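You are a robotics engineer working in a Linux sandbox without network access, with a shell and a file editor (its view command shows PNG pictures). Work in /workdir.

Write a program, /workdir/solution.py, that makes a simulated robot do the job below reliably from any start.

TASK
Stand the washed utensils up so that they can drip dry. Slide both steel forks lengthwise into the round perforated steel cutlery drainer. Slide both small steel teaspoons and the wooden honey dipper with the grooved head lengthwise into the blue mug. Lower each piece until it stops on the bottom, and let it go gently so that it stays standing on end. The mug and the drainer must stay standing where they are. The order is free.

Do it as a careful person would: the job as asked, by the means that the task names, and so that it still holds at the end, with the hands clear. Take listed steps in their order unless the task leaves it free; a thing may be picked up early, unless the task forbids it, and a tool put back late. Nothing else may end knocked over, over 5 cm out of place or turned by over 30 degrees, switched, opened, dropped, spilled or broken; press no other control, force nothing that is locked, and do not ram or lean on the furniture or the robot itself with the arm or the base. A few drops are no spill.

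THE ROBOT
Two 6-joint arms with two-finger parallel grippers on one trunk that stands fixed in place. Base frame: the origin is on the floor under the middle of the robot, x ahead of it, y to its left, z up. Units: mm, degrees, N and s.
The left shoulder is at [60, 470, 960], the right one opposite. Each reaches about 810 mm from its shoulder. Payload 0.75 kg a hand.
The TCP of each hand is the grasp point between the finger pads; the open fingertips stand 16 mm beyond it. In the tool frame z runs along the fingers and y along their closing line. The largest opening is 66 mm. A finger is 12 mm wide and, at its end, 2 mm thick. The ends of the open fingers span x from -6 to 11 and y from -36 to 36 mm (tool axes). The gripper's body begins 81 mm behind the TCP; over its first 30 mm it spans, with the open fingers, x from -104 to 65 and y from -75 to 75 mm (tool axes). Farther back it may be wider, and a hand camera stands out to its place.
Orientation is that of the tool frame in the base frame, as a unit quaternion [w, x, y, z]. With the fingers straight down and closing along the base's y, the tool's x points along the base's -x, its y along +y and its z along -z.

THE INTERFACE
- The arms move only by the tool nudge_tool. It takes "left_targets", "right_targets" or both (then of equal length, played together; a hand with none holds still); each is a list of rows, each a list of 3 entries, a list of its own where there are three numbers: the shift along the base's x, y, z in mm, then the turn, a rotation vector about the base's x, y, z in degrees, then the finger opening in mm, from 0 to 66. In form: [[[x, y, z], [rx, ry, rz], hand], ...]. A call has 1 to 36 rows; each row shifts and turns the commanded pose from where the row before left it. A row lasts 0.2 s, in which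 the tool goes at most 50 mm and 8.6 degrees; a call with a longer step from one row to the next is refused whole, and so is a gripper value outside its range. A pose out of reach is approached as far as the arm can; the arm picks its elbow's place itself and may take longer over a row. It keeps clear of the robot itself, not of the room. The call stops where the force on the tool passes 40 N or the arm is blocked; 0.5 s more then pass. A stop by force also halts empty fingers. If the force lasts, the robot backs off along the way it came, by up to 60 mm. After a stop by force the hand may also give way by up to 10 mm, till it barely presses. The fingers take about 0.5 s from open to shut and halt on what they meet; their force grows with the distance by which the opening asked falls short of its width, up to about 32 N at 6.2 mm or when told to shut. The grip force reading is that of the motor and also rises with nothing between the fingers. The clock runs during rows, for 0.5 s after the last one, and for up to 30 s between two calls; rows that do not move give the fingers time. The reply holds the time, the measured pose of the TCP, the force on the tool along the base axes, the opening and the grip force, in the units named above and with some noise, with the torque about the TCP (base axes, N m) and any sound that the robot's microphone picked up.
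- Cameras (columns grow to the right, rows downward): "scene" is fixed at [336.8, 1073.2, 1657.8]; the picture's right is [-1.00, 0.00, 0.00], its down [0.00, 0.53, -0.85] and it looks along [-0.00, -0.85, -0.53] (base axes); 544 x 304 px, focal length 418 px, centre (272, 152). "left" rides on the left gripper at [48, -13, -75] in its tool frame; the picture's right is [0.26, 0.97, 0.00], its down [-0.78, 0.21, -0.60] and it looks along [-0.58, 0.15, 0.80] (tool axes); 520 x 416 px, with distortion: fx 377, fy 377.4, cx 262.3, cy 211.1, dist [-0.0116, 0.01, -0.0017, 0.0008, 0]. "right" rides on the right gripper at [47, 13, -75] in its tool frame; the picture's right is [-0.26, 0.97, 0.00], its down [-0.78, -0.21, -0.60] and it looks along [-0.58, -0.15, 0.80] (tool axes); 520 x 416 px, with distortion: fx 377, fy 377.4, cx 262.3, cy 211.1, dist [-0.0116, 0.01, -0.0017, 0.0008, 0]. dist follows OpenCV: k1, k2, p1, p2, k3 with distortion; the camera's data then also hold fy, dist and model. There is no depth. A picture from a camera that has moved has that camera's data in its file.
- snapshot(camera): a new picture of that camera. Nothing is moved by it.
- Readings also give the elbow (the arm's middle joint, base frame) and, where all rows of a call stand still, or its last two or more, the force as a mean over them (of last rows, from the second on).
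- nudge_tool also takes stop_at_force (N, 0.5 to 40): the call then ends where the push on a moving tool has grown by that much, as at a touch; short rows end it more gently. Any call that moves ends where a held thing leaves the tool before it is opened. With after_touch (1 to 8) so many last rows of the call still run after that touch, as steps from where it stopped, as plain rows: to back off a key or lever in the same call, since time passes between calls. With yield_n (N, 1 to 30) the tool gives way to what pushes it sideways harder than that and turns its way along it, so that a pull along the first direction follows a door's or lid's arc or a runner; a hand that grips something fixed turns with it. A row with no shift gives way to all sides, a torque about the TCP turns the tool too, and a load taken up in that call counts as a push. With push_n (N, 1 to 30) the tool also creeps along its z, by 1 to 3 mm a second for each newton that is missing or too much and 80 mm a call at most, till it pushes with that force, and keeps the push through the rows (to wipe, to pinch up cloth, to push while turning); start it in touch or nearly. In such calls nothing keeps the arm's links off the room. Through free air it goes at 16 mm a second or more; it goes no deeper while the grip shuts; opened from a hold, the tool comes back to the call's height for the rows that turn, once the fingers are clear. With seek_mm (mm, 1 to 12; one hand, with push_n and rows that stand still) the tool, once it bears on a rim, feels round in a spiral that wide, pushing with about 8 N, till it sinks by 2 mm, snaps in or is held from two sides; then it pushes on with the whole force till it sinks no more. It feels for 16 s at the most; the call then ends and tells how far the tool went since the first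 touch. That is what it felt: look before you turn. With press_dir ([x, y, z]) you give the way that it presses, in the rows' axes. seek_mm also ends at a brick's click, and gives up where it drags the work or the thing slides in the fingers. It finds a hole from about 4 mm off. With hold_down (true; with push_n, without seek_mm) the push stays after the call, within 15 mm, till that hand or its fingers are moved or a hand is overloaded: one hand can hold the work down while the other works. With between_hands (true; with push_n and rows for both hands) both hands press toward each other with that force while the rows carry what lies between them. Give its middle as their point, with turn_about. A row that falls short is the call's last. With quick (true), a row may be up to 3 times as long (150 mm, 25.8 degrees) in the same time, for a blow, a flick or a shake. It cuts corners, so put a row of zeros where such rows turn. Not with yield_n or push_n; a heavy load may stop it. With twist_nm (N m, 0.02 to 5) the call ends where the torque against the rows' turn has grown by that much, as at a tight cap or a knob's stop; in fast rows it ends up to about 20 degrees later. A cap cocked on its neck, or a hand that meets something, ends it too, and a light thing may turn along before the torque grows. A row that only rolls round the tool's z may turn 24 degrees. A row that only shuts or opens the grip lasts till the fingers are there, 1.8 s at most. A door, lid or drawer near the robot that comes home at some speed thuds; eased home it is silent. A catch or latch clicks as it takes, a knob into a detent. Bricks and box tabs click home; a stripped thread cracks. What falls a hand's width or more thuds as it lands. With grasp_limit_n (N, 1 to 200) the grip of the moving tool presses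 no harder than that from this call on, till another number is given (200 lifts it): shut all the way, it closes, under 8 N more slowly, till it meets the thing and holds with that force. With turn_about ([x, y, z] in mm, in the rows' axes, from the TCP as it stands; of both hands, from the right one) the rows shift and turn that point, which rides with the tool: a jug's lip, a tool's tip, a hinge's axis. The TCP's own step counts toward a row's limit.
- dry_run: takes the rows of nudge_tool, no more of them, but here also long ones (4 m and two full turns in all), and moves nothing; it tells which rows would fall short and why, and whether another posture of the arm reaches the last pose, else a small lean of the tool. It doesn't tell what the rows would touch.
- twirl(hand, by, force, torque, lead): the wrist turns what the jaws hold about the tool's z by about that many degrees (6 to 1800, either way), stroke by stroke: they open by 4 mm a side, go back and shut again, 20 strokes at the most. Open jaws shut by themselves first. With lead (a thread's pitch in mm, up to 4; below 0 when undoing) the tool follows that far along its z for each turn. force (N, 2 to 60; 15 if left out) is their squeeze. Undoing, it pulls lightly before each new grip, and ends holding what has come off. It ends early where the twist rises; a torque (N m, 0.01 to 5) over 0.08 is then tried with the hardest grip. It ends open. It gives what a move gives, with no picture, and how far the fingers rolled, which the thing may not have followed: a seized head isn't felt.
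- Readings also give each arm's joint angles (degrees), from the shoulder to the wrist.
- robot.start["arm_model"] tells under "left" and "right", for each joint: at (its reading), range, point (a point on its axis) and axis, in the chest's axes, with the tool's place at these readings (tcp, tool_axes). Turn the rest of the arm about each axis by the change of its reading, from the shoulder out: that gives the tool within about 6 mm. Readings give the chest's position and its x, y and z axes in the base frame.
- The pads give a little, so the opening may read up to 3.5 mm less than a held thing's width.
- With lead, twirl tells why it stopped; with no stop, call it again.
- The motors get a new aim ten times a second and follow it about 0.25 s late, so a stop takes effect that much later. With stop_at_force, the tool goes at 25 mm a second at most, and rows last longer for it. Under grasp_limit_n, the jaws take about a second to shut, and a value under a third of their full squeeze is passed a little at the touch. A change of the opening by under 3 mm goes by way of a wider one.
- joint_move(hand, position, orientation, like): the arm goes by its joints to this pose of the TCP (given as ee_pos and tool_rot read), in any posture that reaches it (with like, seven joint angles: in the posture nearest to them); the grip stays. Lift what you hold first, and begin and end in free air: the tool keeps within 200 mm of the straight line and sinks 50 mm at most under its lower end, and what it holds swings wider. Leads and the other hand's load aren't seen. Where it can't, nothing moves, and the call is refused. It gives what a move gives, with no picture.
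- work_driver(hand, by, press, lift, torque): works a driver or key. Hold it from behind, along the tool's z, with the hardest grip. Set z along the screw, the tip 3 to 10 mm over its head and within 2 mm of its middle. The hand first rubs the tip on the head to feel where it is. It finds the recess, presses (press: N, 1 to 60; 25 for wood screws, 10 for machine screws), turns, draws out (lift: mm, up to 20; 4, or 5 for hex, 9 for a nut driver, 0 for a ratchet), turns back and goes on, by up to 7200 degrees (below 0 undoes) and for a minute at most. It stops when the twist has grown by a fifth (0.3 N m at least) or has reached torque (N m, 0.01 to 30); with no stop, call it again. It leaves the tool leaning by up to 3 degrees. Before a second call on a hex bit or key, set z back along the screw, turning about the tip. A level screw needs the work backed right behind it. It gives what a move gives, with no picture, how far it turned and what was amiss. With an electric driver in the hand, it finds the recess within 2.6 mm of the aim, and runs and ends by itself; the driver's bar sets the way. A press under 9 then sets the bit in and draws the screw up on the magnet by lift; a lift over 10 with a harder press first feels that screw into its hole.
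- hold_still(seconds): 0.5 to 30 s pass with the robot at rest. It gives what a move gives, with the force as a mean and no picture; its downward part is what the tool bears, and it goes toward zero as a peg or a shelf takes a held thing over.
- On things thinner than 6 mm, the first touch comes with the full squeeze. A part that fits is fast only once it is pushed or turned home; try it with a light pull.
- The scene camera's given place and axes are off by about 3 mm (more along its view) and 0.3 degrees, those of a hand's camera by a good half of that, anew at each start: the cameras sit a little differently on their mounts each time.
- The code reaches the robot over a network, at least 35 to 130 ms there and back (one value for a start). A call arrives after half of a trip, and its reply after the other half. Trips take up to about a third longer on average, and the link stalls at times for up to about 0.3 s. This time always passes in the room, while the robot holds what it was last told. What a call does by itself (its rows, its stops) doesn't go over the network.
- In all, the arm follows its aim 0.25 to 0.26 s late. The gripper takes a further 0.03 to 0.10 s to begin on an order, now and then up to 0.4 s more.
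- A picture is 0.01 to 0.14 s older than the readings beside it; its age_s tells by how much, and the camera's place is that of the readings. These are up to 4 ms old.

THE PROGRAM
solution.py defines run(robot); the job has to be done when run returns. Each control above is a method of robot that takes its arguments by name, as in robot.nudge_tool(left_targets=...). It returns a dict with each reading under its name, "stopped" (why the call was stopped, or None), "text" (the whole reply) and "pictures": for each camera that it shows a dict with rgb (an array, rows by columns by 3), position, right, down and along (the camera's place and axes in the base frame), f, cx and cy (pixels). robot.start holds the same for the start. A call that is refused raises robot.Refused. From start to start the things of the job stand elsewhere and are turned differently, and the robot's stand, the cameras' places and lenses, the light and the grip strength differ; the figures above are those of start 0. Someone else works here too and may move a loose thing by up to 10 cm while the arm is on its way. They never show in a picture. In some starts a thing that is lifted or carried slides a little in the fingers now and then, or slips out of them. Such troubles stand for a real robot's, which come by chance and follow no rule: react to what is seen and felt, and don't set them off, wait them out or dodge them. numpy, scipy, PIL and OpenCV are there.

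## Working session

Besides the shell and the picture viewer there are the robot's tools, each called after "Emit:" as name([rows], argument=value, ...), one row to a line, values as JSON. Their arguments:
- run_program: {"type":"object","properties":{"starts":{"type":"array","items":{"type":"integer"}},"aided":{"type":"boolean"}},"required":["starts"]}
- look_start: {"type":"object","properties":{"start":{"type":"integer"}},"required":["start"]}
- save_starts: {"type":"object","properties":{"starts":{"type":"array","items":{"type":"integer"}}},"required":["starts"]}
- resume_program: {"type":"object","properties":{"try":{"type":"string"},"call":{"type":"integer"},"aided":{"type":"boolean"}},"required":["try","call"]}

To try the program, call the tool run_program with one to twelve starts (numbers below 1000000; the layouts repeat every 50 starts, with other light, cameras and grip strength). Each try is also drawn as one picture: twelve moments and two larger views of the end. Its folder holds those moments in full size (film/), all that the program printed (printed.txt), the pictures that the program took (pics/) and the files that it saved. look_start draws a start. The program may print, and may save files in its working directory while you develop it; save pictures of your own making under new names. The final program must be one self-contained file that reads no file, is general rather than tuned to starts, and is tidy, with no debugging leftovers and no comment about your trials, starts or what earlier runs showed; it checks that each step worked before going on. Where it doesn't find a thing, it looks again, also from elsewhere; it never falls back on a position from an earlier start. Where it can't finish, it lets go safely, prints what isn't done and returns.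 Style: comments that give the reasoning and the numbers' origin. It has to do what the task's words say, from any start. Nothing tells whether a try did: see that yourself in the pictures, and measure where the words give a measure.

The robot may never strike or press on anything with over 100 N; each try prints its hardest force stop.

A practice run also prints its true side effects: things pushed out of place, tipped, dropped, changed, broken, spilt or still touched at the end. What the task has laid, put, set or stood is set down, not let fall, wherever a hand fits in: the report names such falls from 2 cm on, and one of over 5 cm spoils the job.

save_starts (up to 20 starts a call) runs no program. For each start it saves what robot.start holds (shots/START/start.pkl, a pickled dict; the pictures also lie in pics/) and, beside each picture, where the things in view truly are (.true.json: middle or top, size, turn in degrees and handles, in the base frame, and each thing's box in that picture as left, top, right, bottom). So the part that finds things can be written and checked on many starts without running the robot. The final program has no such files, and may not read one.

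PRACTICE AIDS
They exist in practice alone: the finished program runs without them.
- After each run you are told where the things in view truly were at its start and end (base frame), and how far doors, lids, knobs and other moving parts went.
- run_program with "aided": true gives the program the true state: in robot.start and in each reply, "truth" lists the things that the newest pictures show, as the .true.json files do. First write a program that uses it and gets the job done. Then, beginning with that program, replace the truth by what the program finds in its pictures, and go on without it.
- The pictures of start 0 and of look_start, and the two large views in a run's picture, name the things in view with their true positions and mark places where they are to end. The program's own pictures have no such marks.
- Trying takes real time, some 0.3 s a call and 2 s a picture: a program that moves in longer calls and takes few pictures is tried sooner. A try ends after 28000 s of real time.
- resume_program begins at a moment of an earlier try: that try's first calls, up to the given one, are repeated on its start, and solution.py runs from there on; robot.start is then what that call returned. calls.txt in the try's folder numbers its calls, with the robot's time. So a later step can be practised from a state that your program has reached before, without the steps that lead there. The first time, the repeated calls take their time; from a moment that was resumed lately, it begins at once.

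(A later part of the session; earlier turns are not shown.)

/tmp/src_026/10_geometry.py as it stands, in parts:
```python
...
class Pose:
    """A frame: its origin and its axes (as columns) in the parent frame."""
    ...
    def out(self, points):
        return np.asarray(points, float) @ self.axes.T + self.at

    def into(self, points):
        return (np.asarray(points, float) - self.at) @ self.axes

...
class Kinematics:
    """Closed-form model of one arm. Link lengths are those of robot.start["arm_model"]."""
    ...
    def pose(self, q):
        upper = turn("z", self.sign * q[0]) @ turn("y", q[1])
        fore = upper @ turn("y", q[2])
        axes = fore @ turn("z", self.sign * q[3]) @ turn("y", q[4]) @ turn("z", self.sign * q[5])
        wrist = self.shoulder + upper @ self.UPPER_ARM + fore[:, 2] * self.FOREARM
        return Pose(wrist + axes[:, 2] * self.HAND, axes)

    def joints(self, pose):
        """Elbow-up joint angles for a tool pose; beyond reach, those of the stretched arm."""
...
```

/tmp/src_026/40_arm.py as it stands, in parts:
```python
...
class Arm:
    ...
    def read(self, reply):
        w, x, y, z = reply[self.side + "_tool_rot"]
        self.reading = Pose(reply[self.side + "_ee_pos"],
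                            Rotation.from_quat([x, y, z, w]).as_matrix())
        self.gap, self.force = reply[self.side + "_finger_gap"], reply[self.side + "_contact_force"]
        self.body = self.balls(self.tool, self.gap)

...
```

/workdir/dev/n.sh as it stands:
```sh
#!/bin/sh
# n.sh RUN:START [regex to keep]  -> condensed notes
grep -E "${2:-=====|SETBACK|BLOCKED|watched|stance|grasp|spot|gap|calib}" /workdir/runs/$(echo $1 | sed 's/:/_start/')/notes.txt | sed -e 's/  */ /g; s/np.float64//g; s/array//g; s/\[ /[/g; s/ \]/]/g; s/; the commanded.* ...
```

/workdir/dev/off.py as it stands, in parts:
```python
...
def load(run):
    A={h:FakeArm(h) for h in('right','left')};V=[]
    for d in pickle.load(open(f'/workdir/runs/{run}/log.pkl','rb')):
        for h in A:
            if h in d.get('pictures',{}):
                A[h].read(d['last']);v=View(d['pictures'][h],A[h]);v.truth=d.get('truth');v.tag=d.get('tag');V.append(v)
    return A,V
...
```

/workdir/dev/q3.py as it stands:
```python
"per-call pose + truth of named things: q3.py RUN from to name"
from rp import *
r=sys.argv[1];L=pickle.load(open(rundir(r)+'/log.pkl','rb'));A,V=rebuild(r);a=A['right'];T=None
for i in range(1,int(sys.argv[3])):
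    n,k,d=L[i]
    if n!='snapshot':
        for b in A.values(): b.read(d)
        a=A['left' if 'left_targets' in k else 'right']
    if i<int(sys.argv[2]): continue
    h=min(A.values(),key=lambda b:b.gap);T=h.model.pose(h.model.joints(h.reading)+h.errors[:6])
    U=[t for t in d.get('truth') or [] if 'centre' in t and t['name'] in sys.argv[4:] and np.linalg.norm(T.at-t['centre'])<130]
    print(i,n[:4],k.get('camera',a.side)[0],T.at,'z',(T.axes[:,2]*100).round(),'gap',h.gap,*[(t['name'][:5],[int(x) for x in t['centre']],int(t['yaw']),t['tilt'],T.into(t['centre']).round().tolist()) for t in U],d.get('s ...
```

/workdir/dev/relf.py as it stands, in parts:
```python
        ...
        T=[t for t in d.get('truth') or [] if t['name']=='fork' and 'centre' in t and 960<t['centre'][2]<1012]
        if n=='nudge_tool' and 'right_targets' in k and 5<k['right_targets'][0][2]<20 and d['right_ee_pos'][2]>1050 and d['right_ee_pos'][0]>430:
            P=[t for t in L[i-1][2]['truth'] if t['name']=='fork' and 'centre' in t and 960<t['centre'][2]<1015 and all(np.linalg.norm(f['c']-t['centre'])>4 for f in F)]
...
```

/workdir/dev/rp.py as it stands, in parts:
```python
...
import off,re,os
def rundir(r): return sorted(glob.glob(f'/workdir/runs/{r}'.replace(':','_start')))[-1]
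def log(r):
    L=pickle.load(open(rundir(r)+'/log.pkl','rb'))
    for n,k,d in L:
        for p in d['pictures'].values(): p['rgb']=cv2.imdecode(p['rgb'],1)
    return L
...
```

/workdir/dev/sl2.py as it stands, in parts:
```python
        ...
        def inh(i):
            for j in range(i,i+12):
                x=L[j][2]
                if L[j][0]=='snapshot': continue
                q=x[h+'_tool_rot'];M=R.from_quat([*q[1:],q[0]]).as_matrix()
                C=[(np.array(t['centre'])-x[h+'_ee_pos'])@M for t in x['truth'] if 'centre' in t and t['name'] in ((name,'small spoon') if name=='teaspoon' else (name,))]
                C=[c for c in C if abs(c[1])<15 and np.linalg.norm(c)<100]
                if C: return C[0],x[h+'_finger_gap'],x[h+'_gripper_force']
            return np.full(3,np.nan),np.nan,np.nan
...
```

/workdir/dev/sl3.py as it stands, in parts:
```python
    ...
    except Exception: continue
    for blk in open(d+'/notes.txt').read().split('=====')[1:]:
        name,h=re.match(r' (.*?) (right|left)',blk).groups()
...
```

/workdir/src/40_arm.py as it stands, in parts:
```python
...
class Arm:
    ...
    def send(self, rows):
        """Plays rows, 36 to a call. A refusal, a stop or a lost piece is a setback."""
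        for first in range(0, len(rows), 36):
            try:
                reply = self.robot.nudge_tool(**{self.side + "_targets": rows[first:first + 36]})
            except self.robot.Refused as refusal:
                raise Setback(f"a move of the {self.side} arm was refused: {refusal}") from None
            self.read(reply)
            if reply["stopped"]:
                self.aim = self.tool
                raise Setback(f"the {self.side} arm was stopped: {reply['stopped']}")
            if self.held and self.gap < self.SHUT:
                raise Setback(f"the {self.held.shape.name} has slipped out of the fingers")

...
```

```bash
cd /workdir/dev; cat > cl.py <<'E'
"least height of the hand's mount sphere over the cloth per run, and how far the cloth moved"
from rp import *
R=[r[14:] for a in sys.argv[1:] for r in sorted(glob.glob('/workdir/runs/'+a.replace(':','_start')+'*' * (':' not in a)))]
for r in R:
    L=pickle.load(open(rundir(r)+'/log.pkl','rb'))
    C=[t for n,k,d in L for t in d.get('truth') or [] if 'dish cloth'==t['name'] and 'corners' in t]
    D=[t for n,k,d in L for t in d.get('truth') or [] if 'drainer' in t['name'] and 'centre' in t][0]
    if not C: print(r,'no cloth'); continue
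    c=C[0];N=open(rundir(r)+'/notes.txt').read()
    m=re.findall(r'calibration \d+ \[(.*?)\] \[(.*?)\]',N)[-1];err=np.array(m[0].split(),float)
    K=Kinematics('right',L[0][2]);low=[]
    for i,(n,k,d) in enumerate(L):
        if n!='nudge_tool' or 'right_targets' not in k: continue
        w,x,y,z=d['right_tool_rot'];T=K.pose(K.joints(Pose(d['right_ee_pos'],Rotation.from_quat([x,y,z,w]).as_matrix()))+err[:6])
        p=T.out([-85,0,-106]);o=-cv2.pointPolygonTest(np.float32(c['corners'])[:,:2].copy(),(float(p[0]),float(p[1])),True)
        if p[2]<990 and p[0]>450: low.append((round(float(p[2])-28-900,1),i,int(o),np.int32(p-D['centre'])[:2].tolist()))
    print(r,np.int32(np.array(c['centre'])-D['centre'])[:2],c['top_z'],np.abs(np.array(C[-1]['own_corners'])-c['own_corners']).max(),min(low) if low else None)
E
python3 cl.py 020 022 023 025 026 027 2>&1 | cut -c1-200
```

```text
020_start20 [   7 -135] 926.0 0.0 (18.2, 200, 83, [-136, -18])
020_start21 [   7 -135] 926.0 1.0 (19.5, 90, -5, [-87, -99])
020_start23 [  35 -124] 926.0 10.0 (14.5, 597, -40, [27, -120])
020_start26 [   7 -135] 926.0 2.0 (17.9, 122, -1, [-91, -102])
020_start27 [   7 -135] 926.0 0.0 (18.8, 91, -11, [-56, -173])
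020_start28 [   7 -135] 926.0 7.0 (14.6, 595, -22, [-29, -158])
020_start29 [   7 -135] 926.0 21.0 (13.2, 141, -34, [-18, -124])
020_start30 [   7 -135] 926.0 2.0 (18.7, 88, 0, [-93, -101])
022_start31 [   7 -135] 926.0 0.0 (31.3, 91, -7, [-85, -101])
022_start32 [   7 -135] 926.0 0.0 (31.8, 141, -38, [-10, -140])
022_start34 [  46 -130] 926.0 0.0 (24.3, 140, 90, [-127, -31])
022_start35 [   7 -135] 926.0 0.0 (32.5, 355, 59, [-152, -80])
022_start36 [   7 -135] 926.0 0.0 (29.7, 91, -5, [-88, -98])
022_start37 [   7 -135] 926.0 0.0 (34.2, 94, 17, [-109, -82])
022_start38 [  40 -111] 926.0 0.0 (35.0, 146, -17, [-5, -140])
022_start39 [  48 -113] 926.0 0.0 (34.5, 718, -22, [1, -138])
023_start23 [  35 -124] 926.0 0.0 (31.8, 224, -43, [7, -126])
023_start29 [   7 -135] 926.0 0.0 (21.9, 149, -31, [1, -121])
023_start40 [   7 -135] 926.0 0.0 (31.6, 96, 78, [-141, -28])
023_start41 [   7 -135] 926.0 0.0 (27.9, 93, 105, [-143, 2])
023_start42 [  45 -120] 926.0 0.0 None
023_start43 [   7 -135] 926.0 0.0 (33.9, 90, -11, [-51, -102])
023_start45 [  32 -128] 926.0 0.0 (26.8, 93, 45, [-114, -85])
023_start46 [   7 -135] 926.0 0.0 (26.6, 92, 0, [-92, -108])
023_start48 [   7 -135] 926.0 0.0 (30.8, 172, -33, [-52, -124])
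025_start2 [   7 -135] 926.0 0.0 (32.3, 244, 9, [-101, -85])
025_start20 [   7 -135] 926.0 0.0 (33.0, 147, -34, [-12, -144])
025_start43 [   7 -135] 926.0 0.0 (27.2, 90, -34, [-18, -125])
025_start44 [   7 -135] 926.0 0.0 (28.8, 173, -5, [-87, -100])
025_start45 [  32 -128] 926.0 0.0 (32.0, 94, -35, [0, -137])
025_start46 [   7 -135] 926.0 0.0 (27.7, 226, 14, [-102, -78])
025_start49 [   7 -135] 926.0 0.0 (33.8, 206, -42, [-46, -140])
025_start9 [   7 -135] 926.0 0.0 None
026_start43 [   7 -135] 926.0 0.0 (28.7, 145, 8, [-93, -82])
026_start51 [   7 -135] 926.0 0.0 (30.1, 139, 13, [-102, -80])
026_start53 [   7 -135] 926.0 0.0 (31.5, 93, -41, [-6, -137])
026_start81 [   7 -135] 926.0 0.0 (7.2, 360, 131, [-201, -15])
026_start82 [   7 -135] 926.0 0.0 (29.9, 150, 15, [-101, -77])
026_start9 [   7 -135] 926.0 0.0 (24.7, 177, 7, [-95, -83])
026_start94 [   7 -135] 926.0 0.0 (31.1, 118, -41, [1, -132])
026_start99 [   7 -135] 926.0 0.0 (30.0, 210, -34, [9, -142])
027_start57 [   7 -135] 926.0 0.0 (27.4, 590, 71, [-132, -30])
027_start62 [   7 -135] 926.0 0.0 (30.7, 175, -41, [-22, -131])
027_start65 [   7 -135] 926.0 0.0 (26.1, 93, -24, [-46, -115])
027_start73 [  35 -124] 926.0 0.0 (35.1, 116, -28, [25, -138])
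027_start83 [   7 -135] 926.0 0.0 (28.4, 95, -34, [-1, -124])
027_start89 [  48 -113] 926.0 0.0 (33.1, 93, -25, [19, -133])
027_start97 [  45 -124] 926.0 0.0 (32.7, 413, 49, [-105, -75])
027_start99 [   7 -135] 926.0 0.0 (31.2, 199, -38, [-2, -139])
```

View /workdir/runs/027_start57/film.png

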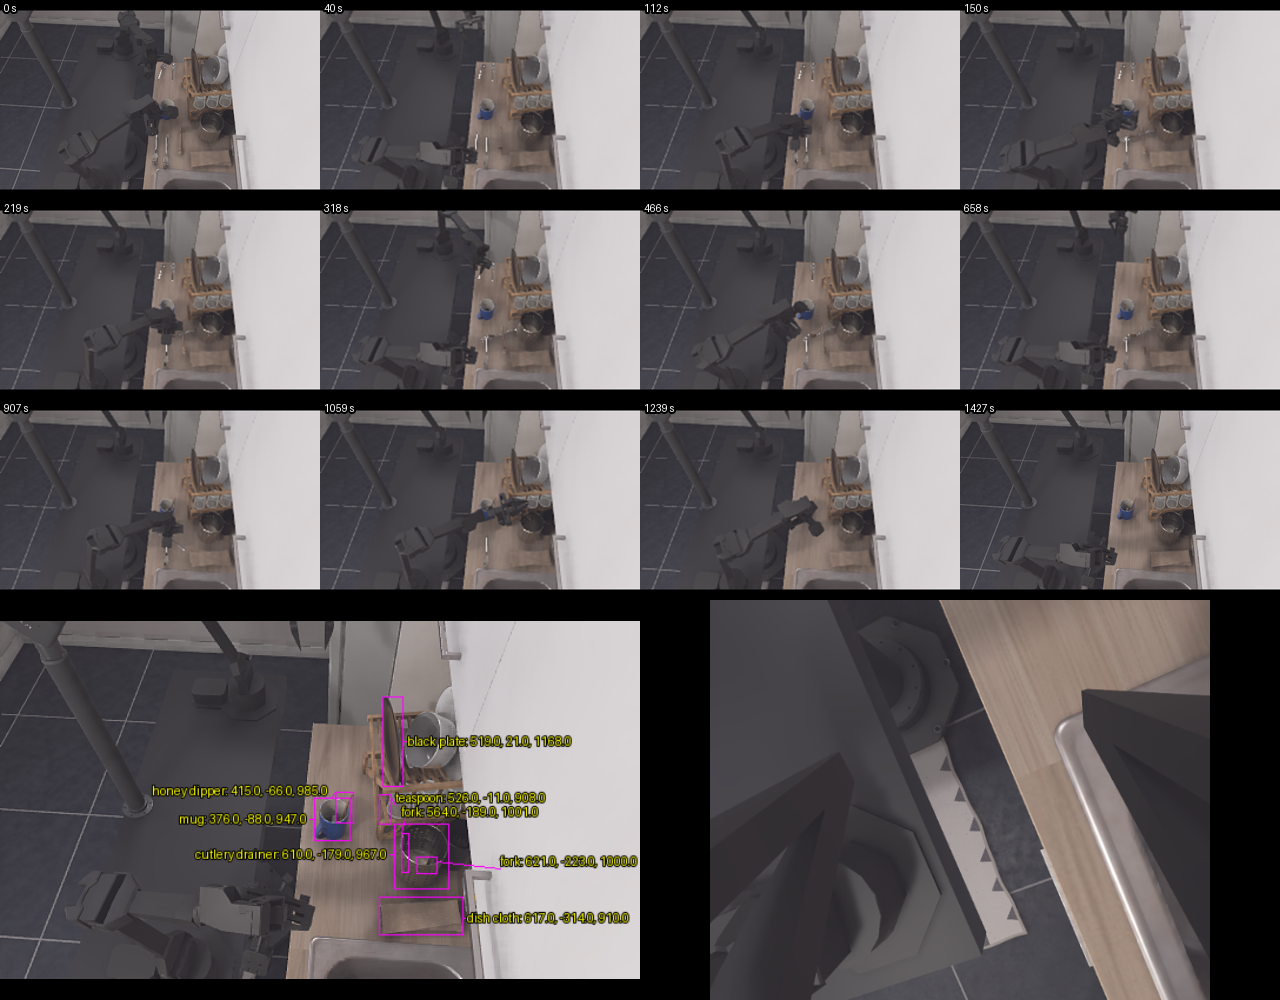

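```bash
cd /workdir/dev; ./n.sh 027:57 'SETBACK|=====|grasp|raising|gap|found|spot' 230 | head -70
```

```text
[39] found [('fork', (0.5), ([347.1, -283.5, 907.5])), ('honey dipper', (0.49), ([470.2, -230.8, 909.8])), ('teaspoon', (0.51), ([336.6, 220.1, 907.5])), ('teaspoon', (0.46), ([409.4, 230.8, 902.6])), ('fork', (0.4), ([401. , -298
[39] ===== fork right [347.1 -283.5 907.5] 0.5
[46] grasp fork 28 -5 0 15.09 2.56
[61] gap 10.0 10.63
[61] raising -1 240 -40 1 [49.3 195. -17.8] 382.88
[61] raising 1 -80 -40 1 [-0.4 97.5 -8.9] 90.68
[62] SETBACK the right arm was stopped: stopped in row 22 (right hand): the held thing left the tool 0.0
[101] found [('teaspoon', (0.49), ([336.5, 220.1, 907.6])), ('teaspoon', (0.47), ([409.2, 231. , 902.7])), ('honey dipper', (0.41), ([484.3, -230.4, 910.2])), ('fork', (0.26), ([401. , -298.2, 906.9])), ('fork', (0.23), ([464.2, -
[101] ===== fork right [401. -298.2 906.9] 0.26
[109] grasp fork 20 0 0 24.03 0.0
[120] gap 0.0 10.76
[120] SETBACK the fingers shut to 0 mm on a handle of 11 mm 0.0
[159] found [('teaspoon', (0.49), ([336.6, 220.1, 907.8])), ('teaspoon', (0.47), ([409.5, 231. , 902.4])), ('honey dipper', (0.41), ([483.8, -229.4, 910.1])), ('fork', (0.26), ([401.2, -298. , 906.4])), ('fork', (0.23), ([465.2, -
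[159] ===== teaspoon left [336.6 220.1 907.8] 0.49
[166] grasp teaspoon 14 0 0 49.48 0.0
[181] gap 8.0 8.45
[181] raising -1 -240 40 1 [62.4 -137.3 -7.] 295.0
[181] raising 1 40 0 1 [36.2 -68.6 -3.5] 71.13
[183] SETBACK the left arm was stopped: stopped in row 12 (left hand): the held thing left the tool 0.0
[223] found [('teaspoon', (0.47), ([409.5, 230.8, 902.4])), ('honey dipper', (0.42), ([483.8, -229.4, 909.8])), ('fork', (0.26), ([401.1, -298.4, 906.3])), ('fork', (0.24), ([461.4, -202.6, 908.2]))]
[223] ===== fork right [461.4 -202.6 908.2] 0.24
[231] grasp fork none
[231] grasp fork 98 0 0 27.31 0.0
[246] gap 6.8 6.15
[246] spot [-40.3 -128.8 0.] -30.0 4.91
[247] SETBACK the fork has slipped out of the fingers 0.0
[286] found [('teaspoon', (0.47), ([409.2, 231. , 902.7])), ('honey dipper', (0.41), ([483.4, -229.2, 909.3])), ('fork', (0.26), ([401.1, -298.5, 906.3])), ('fork', (0.23), ([466.6, -192.8, 908.8]))]
[286] ===== teaspoon left [409.2 231. 902.7] 0.47
[293] grasp teaspoon 14 -5 0 11.07 2.52
[309] gap 8.4 8.7
[309] raising -1 -260 40 1 [-51.3 -70. -1.8] 347.17
[309] raising 1 0 -40 1 [-2.6 -140. -3.7] 32.32
[349] ===== honey dipper right [483.4 -229.2 909.3] 0.41
[357] grasp honey dipper 22 0 8 12.98 1.16
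[381] gap 0.0 7.4
[381] SETBACK the fingers shut to 0 mm on a handle of 7 mm 0.0
[420] found [('honey dipper', (0.41), ([465.5, -232.8, 909.2])), ('fork', (0.34), ([401.1, -298.1, 905.7]))]
[420] ===== honey dipper right [465.5 -232.8 909.2] 0.41
[427] grasp honey dipper 22 0 0 15.79 0.0
[443] gap 6.8 7.4
[443] raising -1 none
[443] raising 1 0 40 1 [-6.4 78.8 -4.2] 24.71
[483] ===== fork right [401.1 -298.1 905.7] 0.34
[487] grasp fork 20 0 0 24.23 0.0
[497] gap 0.0 10.76
[497] SETBACK the fingers shut to 0 mm on a handle of 11 mm 0.0
[536] found [('fork', (0.4), ([422.9, -229.8, 905.5])), ('fork', (0.28), ([401.1, -298. , 906.3]))]
[536] ===== fork right [422.9 -229.8 905.5] 0.4
[544] grasp fork 20 0 0 20.0 0.0
[557] gap 10.4 10.76
[557] raising -1 0 -40 1 [32.2 -52.5 -8.6] 63.2
[557] raising 1 -220 40 1 [90. 0. 0.] 257.19
[597] ===== fork right [401.1 -298. 906.3] 0.28
[597] grasp fork 20 0 0 24.02 0.0
[613] gap 10.4 10.76
[613] raising -1 240 -40 1 [88.4 195. -17.4] 190.76
[613] raising 1 0 0 1 [48.4 195. -17.4] 25.9
[689] found []
[727] found []
[765] found []
```

```bash
cd /workdir/dev; python3 ev.py 027_start57 2>&1 | cut -c1-220 | head -40; python3 q3.py 027:57 115 121 fork | cut -c1-220;  python3 q3.py 027:57 244 249 fork | cut -c1-260; python3 q3.py 027:57 494 498 fork | cut -c1-220; python3 q3.py 027:57 179 185 teaspoon | cut -c1-220
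```

```text
027_start57
   62 123.9 stopped in row 22 (right hand): the held thing left the tool; the commanded pose is now the measured one
   62 123.9 MOVED fork 111 [ 460. -202.  909.] -158.0 179 hands [225, 640]
   62 123.9 MOVED honey dipper 14 [ 483. -228.  909.] -17.0 86 hands [225, 669]
   120 228.6 MOVED fork 4 [ 457. -200.  909.] -159.0 179 hands [70, 636]
   183 343.9 stopped in row 12 (left hand): the held thing left the tool; the commanded pose is now the measured one
   183 343.9 MOVED teaspoon 303 [526. -12. 906.] 80.0 176 hands [523, 300]
   247 453.5 MOVED fork 11 [ 463. -191.  909.] -151.0 179 hands [51, 631]
   363 680.4 MOVED fork 4 [ 461. -190.  912.] -154.0 169 hands [25, 633]
   364 681.4 MOVED honey dipper 4 [ 480. -226.  909.] -2.0 86 hands [54, 670]
   369 686.8 MOVED fork 5 [ 456. -189.  912.] -156.0 167 hands [28, 630]
   369 686.8 MOVED honey dipper 4 [ 476. -226.  909.] 0.0 86 hands [55, 669]
   379 698.7 MOVED fork 4 [ 452. -188.  912.] -156.0 167 hands [31, 629]
   381 701.3 MOVED fork 4 [ 454. -192.  913.] -157.0 104 hands [29, 633]
   382 702.6 MOVED fork 6 [ 454. -198.  914.] -163.0 102 hands [33, 638]
   382 702.6 MOVED honey dipper 6 [ 463. -230.  909.] 3.0 86 hands [59, 670]
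   445 808.8 MOVED fork 41 [ 424. -226.  911.] 148.0 0 hands [323, 652]
   475 866.7 in hand honey dipper [-57.6  -2.3   8.1] -> [-55.5  -1.2   8.1] gap 10.8
   497 906.8 MOVED fork 11 [ 413. -226.  911.] 148.0 0 hands [25, 654]
   574 1059.4 in hand fork [-74.2  -1.9  -1.5] -> [-71.3  -2.   -4.5] gap 10.4
115 nudg r [ 403.4 -221.8  934.3] z [   2.    1. -100.] gap 29.6 ('fork', [460, -201, 909], -158, 179, [20.0, 56.0, 27.0]) ('fork', [399, -295, 911], -89, 0, [-73.0, -6.0, 22.0]) 
116 nudg r [ 403.3 -221.7  934.4] z [   2.    1. -100.] gap 29.6 ('fork', [460, -201, 909], -158, 179, [20.0, 56.0, 27.0]) ('fork', [399, -295, 911], -89, 0, [-73.0, -6.0, 23.0]) 
117 nudg r [ 403.1 -221.6  934.5] z [   2.    1. -100.] gap 30.0 ('fork', [460, -201, 909], -157, 179, [20.0, 57.0, 27.0]) ('fork', [399, -295, 911], -89, 0, [-74.0, -5.0, 23.0]) 
118 nudg r [ 402.8 -221.6  934.6] z [   2.    1. -100.] gap 30.0 ('fork', [460, -201, 909], -157, 179, [20.0, 57.0, 27.0]) ('fork', [399, -295, 911], -89, 0, [-73.0, -5.0, 23.0]) 
119 nudg r [ 402.5 -221.8  934.6] z [   2.    1. -100.] gap 30.0 ('fork', [460, -201, 909], -157, 179, [20.0, 57.0, 27.0]) ('fork', [399, -295, 911], -89, 0, [-73.0, -5.0, 23.0]) 
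120 nudg r [ 401.5 -220.6  935.9] z [   2.    1. -100.] gap 0.0 ('fork', [457, -200, 909], -159, 179, [19.0, 56.0, 28.0]) ('fork', [399, -295, 911], -89, 0, [-75.0, -4.0, 24.0]) 
244 nudg r [ 466.5 -200.9  925.8] z [   0.    0. -100.] gap 30.0 ('fork', [457, -200, 909], -157, 179, [-8.0, -5.0, 17.0]) ('fork', [399, -295, 911], -89, 0, [-100.0, 59.0, 14.0]) 
245 nudg r [ 465.9 -201.1  925.8] z [  -0.    0. -100.] gap 30.0 ('fork', [457, -201, 909], -157, 179, [-8.0, -4.0, 17.0]) ('fork', [399, -295, 911], -89, 0, [-99.0, 59.0, 15.0]) 
246 nudg r [ 465.9 -201.2  924.6] z [  -1.    0. -100.] gap 6.8 ('fork', [458, -201, 909], -157, 178, [-7.0, -3.0, 16.0]) ('fork', [399, -295, 911], -89, 0, [-99.0, 59.0, 14.0]) 
247 nudg r [ 469.5 -199.1  956.8] z [  -0.    0. -100.] gap 0.0 ('fork', [463, -191, 909], -151, 179, [-3.0, -10.0, 48.0]) ('fork', [399, -295, 911], -89, 0, [-103.0, 59.0, 45.0]) 
248 nudg r [ 469.6 -198.9  957.5] z [  -0.    0. -100.] gap 24.0 ('fork', [463, -191, 909], -151, 179, [-3.0, -10.0, 49.0]) ('fork', [399, -295, 911], -89, 0, [-103.0, 60.0, 46.0]) 
494 nudg r [ 403.1 -220.2  925.9] z [   1.    1. -100.] gap 30.0 ('fork', [424, -226, 911], 148, 0, [-6.0, 21.0, 15.0]) ('fork', [399, -295, 911], -89, 0, [-75.0, -5.0, 14.0]) 
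495 nudg r [ 403.  -220.1  925.7] z [   2.    1. -100.] gap 30.0 ('fork', [424, -226, 911], 148, 0, [-6.0, 21.0, 15.0]) ('fork', [399, -295, 911], -89, 0, [-75.0, -5.0, 14.0]) 
496 nudg r [ 402.2 -220.4  926.3] z [   1.    1. -100.] gap 30.8 ('fork', [424, -226, 911], 148, 0, [-6.0, 22.0, 16.0]) ('fork', [399, -295, 911], -89, 0, [-75.0, -4.0, 15.0]) 
497 nudg r [ 402.4 -220.5  926.9] z [   2.    1. -100.] gap 0.0 ('fork', [413, -226, 911], 148, 0, [-6.0, 10.0, 16.0]) ('fork', [399, -295, 911], -89, 0, [-75.0, -4.0, 15.0]) 
179 nudg l [325.9 166.8 916.1] z [   0.   -0. -100.] gap 30.4 ('teasp', [335, 223, 907], 78, 0, [-57.0, 2.0, 9.0]) 
180 nudg l [325.7 166.8 916.1] z [  -0.    0. -100.] gap 30.0 ('teasp', [335, 223, 907], 78, 0, [-57.0, 2.0, 9.0]) 
181 nudg l [325.3 166.7 916.2] z [  -0.    0. -100.] gap 8.0 ('teasp', [335, 223, 907], 78, 4, [-57.0, 2.0, 9.0]) 
182 nudg l [ 387.1  222.7 1073. ] z [ 50. -86.  -4.] gap 8.0 ('teasp', [389, 218, 1018], 143, 89, [-55.0, 0.0, 7.0]) 
183 nudg l [ 396.8   71.2 1170.3] z [ 32. -94. -14.] gap 0.0 stopped in row 12 (left hand): the held thing left the tool; the commanded pose is now the measured one
184 nudg l [ 396.1   74.6 1170.7] z [ 33. -93. -14.] gap 24.0 
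```

```bash
cd /workdir/dev; cat sl.py; python3 sl.py 019 020 021 022 023 025 026 027 2>&1 | cut -c1-250 | tail -40
```

```text
"gap after grip / after raising / slips, per end grip"
from rp import *
R=[r[14:] for a in sys.argv[1:] for r in sorted(glob.glob('/workdir/runs/'+a.replace(':','_start')+'*' * (':' not in a)))];n=Counter()
for r in R:
    L=pickle.load(open(rundir(r)+'/log.pkl','rb'));N=open(rundir(r)+'/notes.txt').read()
    for m in re.finditer(r'\[(\d+)\] gap ([\d.]+) ([\d.]+)\n\[\d+\] stance',N):
        i=int(m[1]);h='left' if 'left_targets' in L[i][1] else 'right';G=[];ev=''
        for j in range(i,len(L)):
            if L[j][0]=='snapshot': continue
            d=L[j][2];t=L[j][1].get(h+'_targets')
            if t and t[0][2]>0: break
            G.append(d[h+'_finger_gap'])
            if d['stopped']: ev='SLIP +%d %s of %d z %d'%(j-i,d['stopped'][11:17],len(t or []),d[h+'_ee_pos'][2]);break
        g=re.findall(r'grasp (.*)',N[:m.start()])[-1];n[m[3]]+=1
        if ev or min(G)<G[0]-1.5: print(r,i,h[0],g[:26],m[3],'F',L[i][2][h+'_gripper_force'],G[:4],ev)
print(n)
019_start17 159 r fork 20 0 0 81.41 0.0 10.76 F 32.9 [10.7, 0.0] SLIP +1 row 9  of 15 z 1013
019_start19 58 r fork 20 -5 0 12.11 1.96 10.76 F 30.1 [10.6, 0.0] SLIP +1 row 8  of 21 z 981
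019_start21 110 r fork 20 0 0 85.1 0.0 10.76 F 33.1 [10.5, 10.5, 10.5, 10.5] SLIP +20 row 8  of 13 z 1182
020_start20 110 r fork 20 0 0 86.0 0.0 10.76 F 25.3 [10.6, 0.0] SLIP +1 row 11 of 19 z 1024
020_start23 337 l teaspoon 14 0 0 19.88 0.0 8.45 F 32.9 [7.8, 1.6, 0.0] SLIP +2 row 9  of 9 z 1175
020_start28 107 r fork 28 -5 0 12.19 2.93 10.63 F 21.6 [10.1, 0.0] SLIP +1 row 10 of 15 z 1034
020_start28 386 r fork 20 0 0 19.76 0.0 10.76 F 20.8 [10.8, 0.0] SLIP +1 row 10 of 16 z 1027
020_start30 196 l teaspoon 14 0 0 28.61 0.0 8.45 F 32.8 [8.0, 0.0] SLIP +1 row 15 of 15 z 1050
021_start19 276 r fork 20 0 0 33.96 0.0 10.76 F 29.8 [10.6, 0.0] 
021_start20 145 r fork 20 0 0 87.41 0.0 10.76 F 25.1 [10.6, 0.0] SLIP +1 row 17 of 24 z 1052
021_start28 173 r fork 20 0 0 25.15 0.0 10.76 F 20.8 [10.6, 0.0] SLIP +1 row 10 of 15 z 1047
022_start39 59 r fork 28 0 0 14.15 1.0 10.63 F 22.8 [10.3, 0.0] SLIP +1 row 13 of 19 z 1032
022_start39 234 r fork 20 0 0 19.41 0.0 10.76 F 22.8 [10.8, 0.0] SLIP +1 row 8  of 15 z 1004
022_start39 523 r fork 20 0 0 26.3 0.0 10.76 F 23.3 [10.8, 0.0] SLIP +1 row 11 of 17 z 1028
025_start43 227 l teaspoon 14 -5 0 13.59 1.5 8.7 F 32.6 [8.2, 8.2, 8.2] SLIP +2 row 3  of 20 z 1075
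025_start44 257 l teaspoon 14 0 0 39.39 0.0 8.45 F 32.6 [8.1, 0.0] SLIP +1 row 8  of 26 z 933
025_start49 59 r fork 20 0 0 83.9 0.0 10.76 F 21.6 [10.8, 10.6, 10.6, 10.6] SLIP +26 row 2  of 2 z 1071
026_start99 59 r fork 20 0 0 84.95 0.0 10.76 F 30.2 [10.8, 10.4, 10.4, 10.4] SLIP +28 row 2  of 2 z 1065
027_start57 61 r fork 28 -5 0 15.09 2.56 10.63 F 32.6 [10.0, 0.0] SLIP +1 row 22 of 23 z 1102
027_start57 181 l teaspoon 14 0 0 49.48 0.0 8.45 F 33.1 [8.0, 8.0, 0.0] SLIP +2 row 12 of 18 z 1160
027_start62 57 r fork 20 0 0 29.52 0.0 10.76 F 28.2 [10.6, 0.0] SLIP +1 row 17 of 19 z 1081
027_start99 59 r fork 20 0 0 84.65 0.0 10.76 F 29.9 [10.4, 10.4, 10.4, 10.4] SLIP +18 row 2  of 2 z 925
027_start99 518 r fork 20 0 0 84.8 0.0 10.76 F 30.0 [10.4, 10.4, 10.4, 10.4] SLIP +20 row 4  of 13 z 1163
Counter({'10.76': 137, '7.4': 55, '8.45': 54, '8.7': 49, '10.63': 11, '8.76': 7, '8.17': 1})
```

```bash
cd /workdir/dev; cat > ra.py <<'E'
"truth in hand before and after each raising: ra.py NAME RUNS"
from rp import *
R=[r[14:] for a in sys.argv[2:] for r in sorted(glob.glob('/workdir/runs/'+a.replace(':','_start')+'*' * (':' not in a)))]
for r in R:
    L=pickle.load(open(rundir(r)+'/log.pkl','rb'));N=open(rundir(r)+'/notes.txt').read()
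    m=re.findall(r'calibration \d+ \[(.*?)\] \[(.*?)\]',N)[-1];err=dict(zip(('right','left'),[np.array(x.split(),float) for x in m]))
    for m in re.finditer(r'\[(\d+)\] gap ([\d.]+) ([\d.]+)\n\[\d+\] stance',N):
        i=int(m[1]);h='left' if 'left_targets' in L[i][1] else 'right';K=Kinematics(h,L[0][2])
        g=re.findall(r'grasp (.*)',N[:m.start()])[-1]
        if not g.startswith(sys.argv[1]) or i+1>=len(L): continue
        W=[x for x in re.findall(r'\[%d\] raising (.*)'%i,N) if 'none' not in x]
        if not W: continue
        w=min(W,key=lambda x:float(x.split()[-1]))
        def tool(j):
            d=L[j][2];a,x,y,z=d[h+'_tool_rot'];return K.pose(K.joints(Pose(d[h+'_ee_pos'],Rotation.from_quat([x,y,z,a]).as_matrix()))+err[h][:6])
        def inhand(j):
            T=tool(j);U=[T.into(t['centre']) for t in L[j][2].get('truth') or [] if 'centre' in t and t['name'] in('fork','teaspoon','small spoon','honey dipper')]
            return min(U,key=lambda u:np.linalg.norm(u-[-70,0,5])) if U else np.full(3,np.nan)
        d=inhand(i+1)-inhand(i)
        rows=L[i+1][1][h+'_targets'];cmd=np.array(L[i][2][h+'_ee_pos'])+np.sum([x[0] for x in rows],0)
        print(r[:3]+':'+r[9:],i,h[0],' '.join(g.split()[-5:-2]),'F%2d'%L[i][2][h+'_gripper_force'],'|',re.sub(r'\.\d*','',w),'|',('SLIP '+L[i+1][2]['stopped'][11:17]+'/%d'%len(rows)) if L[i+1][2]['stopped'] else (d.round().astype(int).tolist(),'sag',round(L[i+1][2][h+'_ee_pos'][2]-cmd[2])))
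E
python3 ra.py fork 022 023 025 026 027 | cut -c1-120
```

```text
022:31 58 r 20 0 0 F26 | 1 -40 0 1 [ 51 194 -19 ] 63 | ([2, 5, -10], 'sag', -13)
022:31 110 r 20 0 0 F26 | 1 0 0 1 [ 0 97 -9] 22 | ([3, -1, -6], 'sag', 0)
022:32 109 r 20 0 0 F21 | 1 0 0 1 [-6 97 -9] 18 | ([2, 0, 2], 'sag', -9)
022:32 374 r 20 0 0 F20 | 1 -40 0 1 [85 97 -9] 38 | ([-1, 0, 1], 'sag', -9)
022:34 58 r 20 0 0 F33 | -1 80 0 1 [ 30 -95  -8] 57 | ([-5, 7, 2], 'sag', -14)
022:34 109 r 20 0 0 F33 | -1 40 -40 1 [0 0 0] 22 | ([-4, 5, -1], 'sag', -19)
022:35 61 r 20 0 0 F32 | 1 -40 0 1 [40 97  -9] 68 | ([-2, -2, 2], 'sag', -6)
022:35 410 r 20 0 0 F33 | 1 -20 0 1 [92 97 -9] 81 | ([-1, -2, 2], 'sag', 2)
022:36 60 r 20 0 0 F29 | 1 -40 0 1 [50 97 -9] 53 | ([2, 5, -9], 'sag', -6)
022:36 114 r 20 0 0 F29 | -1 20 -40 1 [0 0 0] 20 | ([-1, 2, 1], 'sag', -4)
022:37 63 r 20 0 0 F28 | 1 -40 0 1 [48 97 -9] 51 | ([3, 2, -2], 'sag', -7)
022:37 119 r 20 0 0 F29 | 1 0 0 1 [-16   96  -9] 24 | ([6, 1, -4], 'sag', -1)
022:38 59 r 20 0 0 F24 | -1 60 0 1 [50  0  0] 34 | ([-1, -4, -5], 'sag', -18)
022:38 113 r 20 0 0 F23 | 1 20 0 1 [ 6 97 -9] 21 | ([3, -1, 3], 'sag', -4)
022:39 59 r 28 0 0 F22 | 1 -40 0 1 [ 69 193 -19] 59 | SLIP row 13/19
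022:39 152 r 20 0 0 F23 | 1 0 0 1 [ 44 189 -18] 27 | ([1, 0, -5], 'sag', -6)
022:39 234 r 20 0 0 F22 | 1 0 0 1 [ 73 193 -17] 27 | SLIP row 8 /15
022:39 523 r 20 0 0 F23 | 1 -20 0 1 [ 80  192 -18] 46 | SLIP row 11/17
022:39 684 r 20 0 0 F22 | 1 0 0 1 [ 50 188 -17] 27 | ([3, 1, 1], 'sag', -6)
023:23 137 r 20 0 0 F33 | 1 -80 -40 1 [47 97 -9] 88 | ([-1, -3, 5], 'sag', -4)
023:23 191 r 20 -5 0 F32 | 1 0 0 1 [ 1 97 -8] 20 | ([-3, -1, 8], 'sag', 1)
023:29 60 r 20 0 0 F33 | 1 -40 0 1 [ 3 97 -8] 60 | ([1, -2, 4], 'sag', -2)
023:29 115 r 28 -5 0 F33 | 1 0 0 1 [ 0 97 -8] 21 | ([0, -1, 1], 'sag', 0)
023:40 63 r 20 0 0 F25 | -1 100 0 1 [0 0 0] 70 | ([1, 3, 3], 'sag', -8)
023:40 120 r 20 0 0 F24 | 1 0 0 1 [-5 97 -9] 18 | ([2, -1, -2], 'sag', 2)
023:41 61 r 20 0 0 F33 | -1 60 0 1 [50  0  0] 63 | ([-2, 1, 0], 'sag', -14)
023:41 115 r 20 0 0 F33 | 1 0 0 1 [-0 97 -9] 19 | ([2, 0, -3], 'sag', 0)
023:42 59 r 20 0 0 F32 | -1 80 0 1 [0 0 0] 58 | ([5, -6, -4], 'sag', -15)
023:42 114 r 20 0 0 F32 | -1 0 -40 2 [0 0 0] 18 | ([5, -2, -5], 'sag', -3)
023:43 60 r 20 -5 0 F33 | 1 0 40 1 [49 97 -9 ] 90 | ([2, 1, -6], 'sag', -6)
023:43 112 r 20 0 0 F33 | 1 0 0 1 [-4 97 -9] 19 | ([2, -2, -2], 'sag', 0)
023:45 60 r 20 0 0 F33 | 1 -20 40 1 [50  0  0] 112 | ([0, 1, -4], 'sag', -5)
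023:45 163 r 20 0 0 F32 | -1 0 -40 2 [ -5 -97  -8] 22 | ([2, -2, -2], 'sag', -2)
023:46 59 r 20 0 0 F21 | 1 -60 0 1 [25  94 -8] 54 | ([-2, -3, 2], 'sag', -8)
023:46 114 r 20 0 0 F22 | 1 0 0 1 [  0 194 -19] 23 | ([-4, -2, 1], 'sag', 1)
023:48 60 r 20 0 0 F33 | 1 -60 0 1 [50 97 -8] 50 | ([1, 3, -4], 'sag', -7)
023:48 141 r 20 0 0 F32 | 1 -40 0 1 [ 80 194 -19] 40 | ([2, 2, -4], 'sag', -12)
025:2 137 r 20 0 0 F32 | 1 -40 0 1 [51  97 -9] 64 | ([1, 0, 3], 'sag', -11)
025:2 217 r 20 0 0 F31 | 1 0 0 1 [74 96 -8] 26 | ([4, 0, -5], 'sag', -6)
025:20 57 r 20 0 0 F25 | -1 20 -40 1 [ 44 -97  -9] 54 | ([-1, -1, -1], 'sag', -13)
025:20 111 r 20 0 0 F25 | -1 40 -40 1 [0 0 0] 22 | ([0, 0, -2], 'sag', -19)
025:43 59 r 28 -5 0 F33 | 1 -80 -40 1 [-0 97 -8] 93 | ([0, 2, -5], 'sag', -7)
025:43 112 r 20 0 0 F32 | 1 0 0 1 [-5 97 -9] 19 | ([1, -1, -2], 'sag', 2)
025:44 86 r 20 0 0 F33 | 1 -40 0 1 [ 46 195  -17] 66 | ([2, 4, -4], 'sag', -8)
025:44 141 r 20 0 0 F32 | 1 0 0 1 [-0 97 -9] 21 | ([3, -1, -4], 'sag', 1)
025:45 61 r 20 0 0 F33 | 1 -20 40 1 [50  0  0] 111 | ([-2, 1, -2], 'sag', -3)
025:45 117 r 20 0 0 F33 | -1 60 0 2 [0 0 0] 24 | ([3, -3, -3], 'sag', -14)
025:46 139 r 20 0 0 F22 | 1 -40 0 2 [60 96 -9] 44 | ([-2, -3, 2], 'sag', -8)
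025:46 193 r 20 0 0 F22 | 1 0 0 1 [  2 195 -18] 23 | ([-3, -1, 1], 'sag', 0)
025:49 59 r 20 0 0 F21 | -1 60 0 1 [50  0  0] 54 | ([2, 1, 12], 'sag', -12)
025:49 176 r 20 0 0 F22 | 1 0 0 1 [-11  96  -9] 18 | ([-1, -1, 1], 'sag', 1)
026:43 59 r 20 -5 0 F33 | 1 -80 -40 1 [ 0 97 -9] 86 | ([2, 2, -6], 'sag', -6)
026:43 113 r 20 0 0 F32 | 1 0 0 1 [-5 97 -9] 19 | ([1, -1, -3], 'sag', 0)
026:51 58 r 20 0 0 F27 | 1 -40 0 1 [ 48 195 -17] 69 | ([-1, -3, 4], 'sag', -12)
026:51 109 r 20 0 0 F28 | 1 0 0 1 [-0 97 -9] 20 | ([1, -2, 3], 'sag', 1)
026:53 59 r 20 0 0 F33 | 1 -20 0 1 [73  94 -9] 58 | ([-1, -3, 3], 'sag', -7)
026:53 115 r 20 0 0 F33 | -1 0 -40 1 [0 0 0] 23 | ([2, 3, 3], 'sag', -5)
026:81 57 r 20 0 0 F23 | 1 -40 0 1 [ 49 195  -18] 64 | ([0, 5, -9], 'sag', -14)
026:81 108 r 20 0 0 F24 | 1 0 0 1 [-0 97 -9] 21 | ([1, -1, -6], 'sag', -2)
026:82 61 r 20 0 0 F24 | 1 -60 -40 1 [ 41 194 -19] 89 | ([1, 1, -2], 'sag', -14)
026:82 117 r 20 0 0 F25 | 1 0 0 1 [-5 97 -9] 18 | ([1, 0, -3], 'sag', -8)
026:9 87 r 20 0 0 F27 | 1 -40 0 1 [ 51 194 -19] 63 | ([0, -1, 0], 'sag', -4)
026:9 144 r 20 -5 0 F27 | 1 0 0 1 [ 0 97 -9] 23 | ([0, -1, 5], 'sag', 2)
026:94 84 r 20 0 0 F32 | 1 0 40 1 [ 47 195 -16] 78 | ([3, 3, -4], 'sag', -10)
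026:94 139 r 20 0 0 F33 | 1 0 0 1 [-0 97 -9] 20 | ([3, -2, -3], 'sag', 0)
026:99 59 r 20 0 0 F30 | -1 60 0 1 [50  0  0] 54 | ([2, 1, 9], 'sag', -14)
026:99 176 r 20 0 0 F30 | 1 0 0 1 [-9 97  -9] 18 | ([0, -2, 1], 'sag', 1)
027:57 61 r 28 -5 0 F32 | 1 -80 -40 1 [-0 97 -8] 90 | SLIP row 22/23
027:57 557 r 20 0 0 F32 | -1 0 -40 1 [ 32 -52  -8] 63 | ([3, -1, -5], 'sag', -8)
027:57 613 r 20 0 0 F32 | 1 0 0 1 [ 48 195  -17] 25 | ([-1, -1, 2], 'sag', -1)
027:62 57 r 20 0 0 F28 | 1 -40 0 1 [ 51 195  -17] 68 | SLIP row 17/19
027:62 144 r 20 0 0 F27 | 1 0 0 1 [49 84  -8] 21 | ([0, 0, -3], 'sag', -7)
027:62 455 r 20 0 0 F27 | 1 0 0 1 [109  77  -8] 22 | ([2, -1, -3], 'sag', -12)
027:65 60 r 28 0 0 F29 | 1 -40 0 1 [50  97 -9] 40 | ([6, 4, -8], 'sag', -14)
027:65 115 r 20 0 0 F30 | -1 60 -40 1 [0 0 0] 24 | ([-4, 3, -2], 'sag', -19)
027:65 483 r 20 0 0 F29 | -1 60 -40 2 [0 0 0] 24 | ([-3, 3, -3], 'sag', -19)
027:73 86 r 20 0 0 F32 | 1 0 40 1 [ 51 194 -18] 85 | ([-2, -4, 5], 'sag', -9)
027:73 512 r 20 0 0 F33 | 1 -40 0 1 [ 98 194 -18] 55 | ([-2, -5, 6], 'sag', -10)
027:83 60 r 20 0 0 F32 | 1 -40 0 2 [ 8 97 -9] 68 | ([4, 3, -2], 'sag', -3)
027:83 117 r 20 0 0 F32 | 1 0 0 1 [ 0 97 -9] 20 | ([6, 1, -5], 'sag', 1)
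027:89 59 r 28 0 0 F32 | 1 -40 0 1 [ 70 194 -17] 59 | ([2, 2, 2], 'sag', -11)
027:89 144 r 20 0 0 F33 | 1 0 0 1 [62 96 -8] 20 | ([2, 0, -4], 'sag', 2)
027:97 60 r 20 0 0 F29 | 1 -80 -40 1 [ 26 193 -18] 73 | ([2, 3, -2], 'sag', -8)
027:97 383 r 20 0 0 F29 | 1 -20 0 1 [93  97 -9] 70 | ([2, 0, -3], 'sag', -9)
027:99 59 r 20 0 0 F29 | -1 60 0 1 [50  0  0] 55 | ([3, 1, 8], 'sag', -13)
027:99 166 r 20 0 0 F29 | 1 0 0 1 [-11  96 -10 ] 18 | ([-1, -1, 1], 'sag', 0)
027:99 518 r 20 0 0 F30 | -1 80 0 1 [90  0  0] 43 | ([3, 0, 12], 'sag', -13)
```

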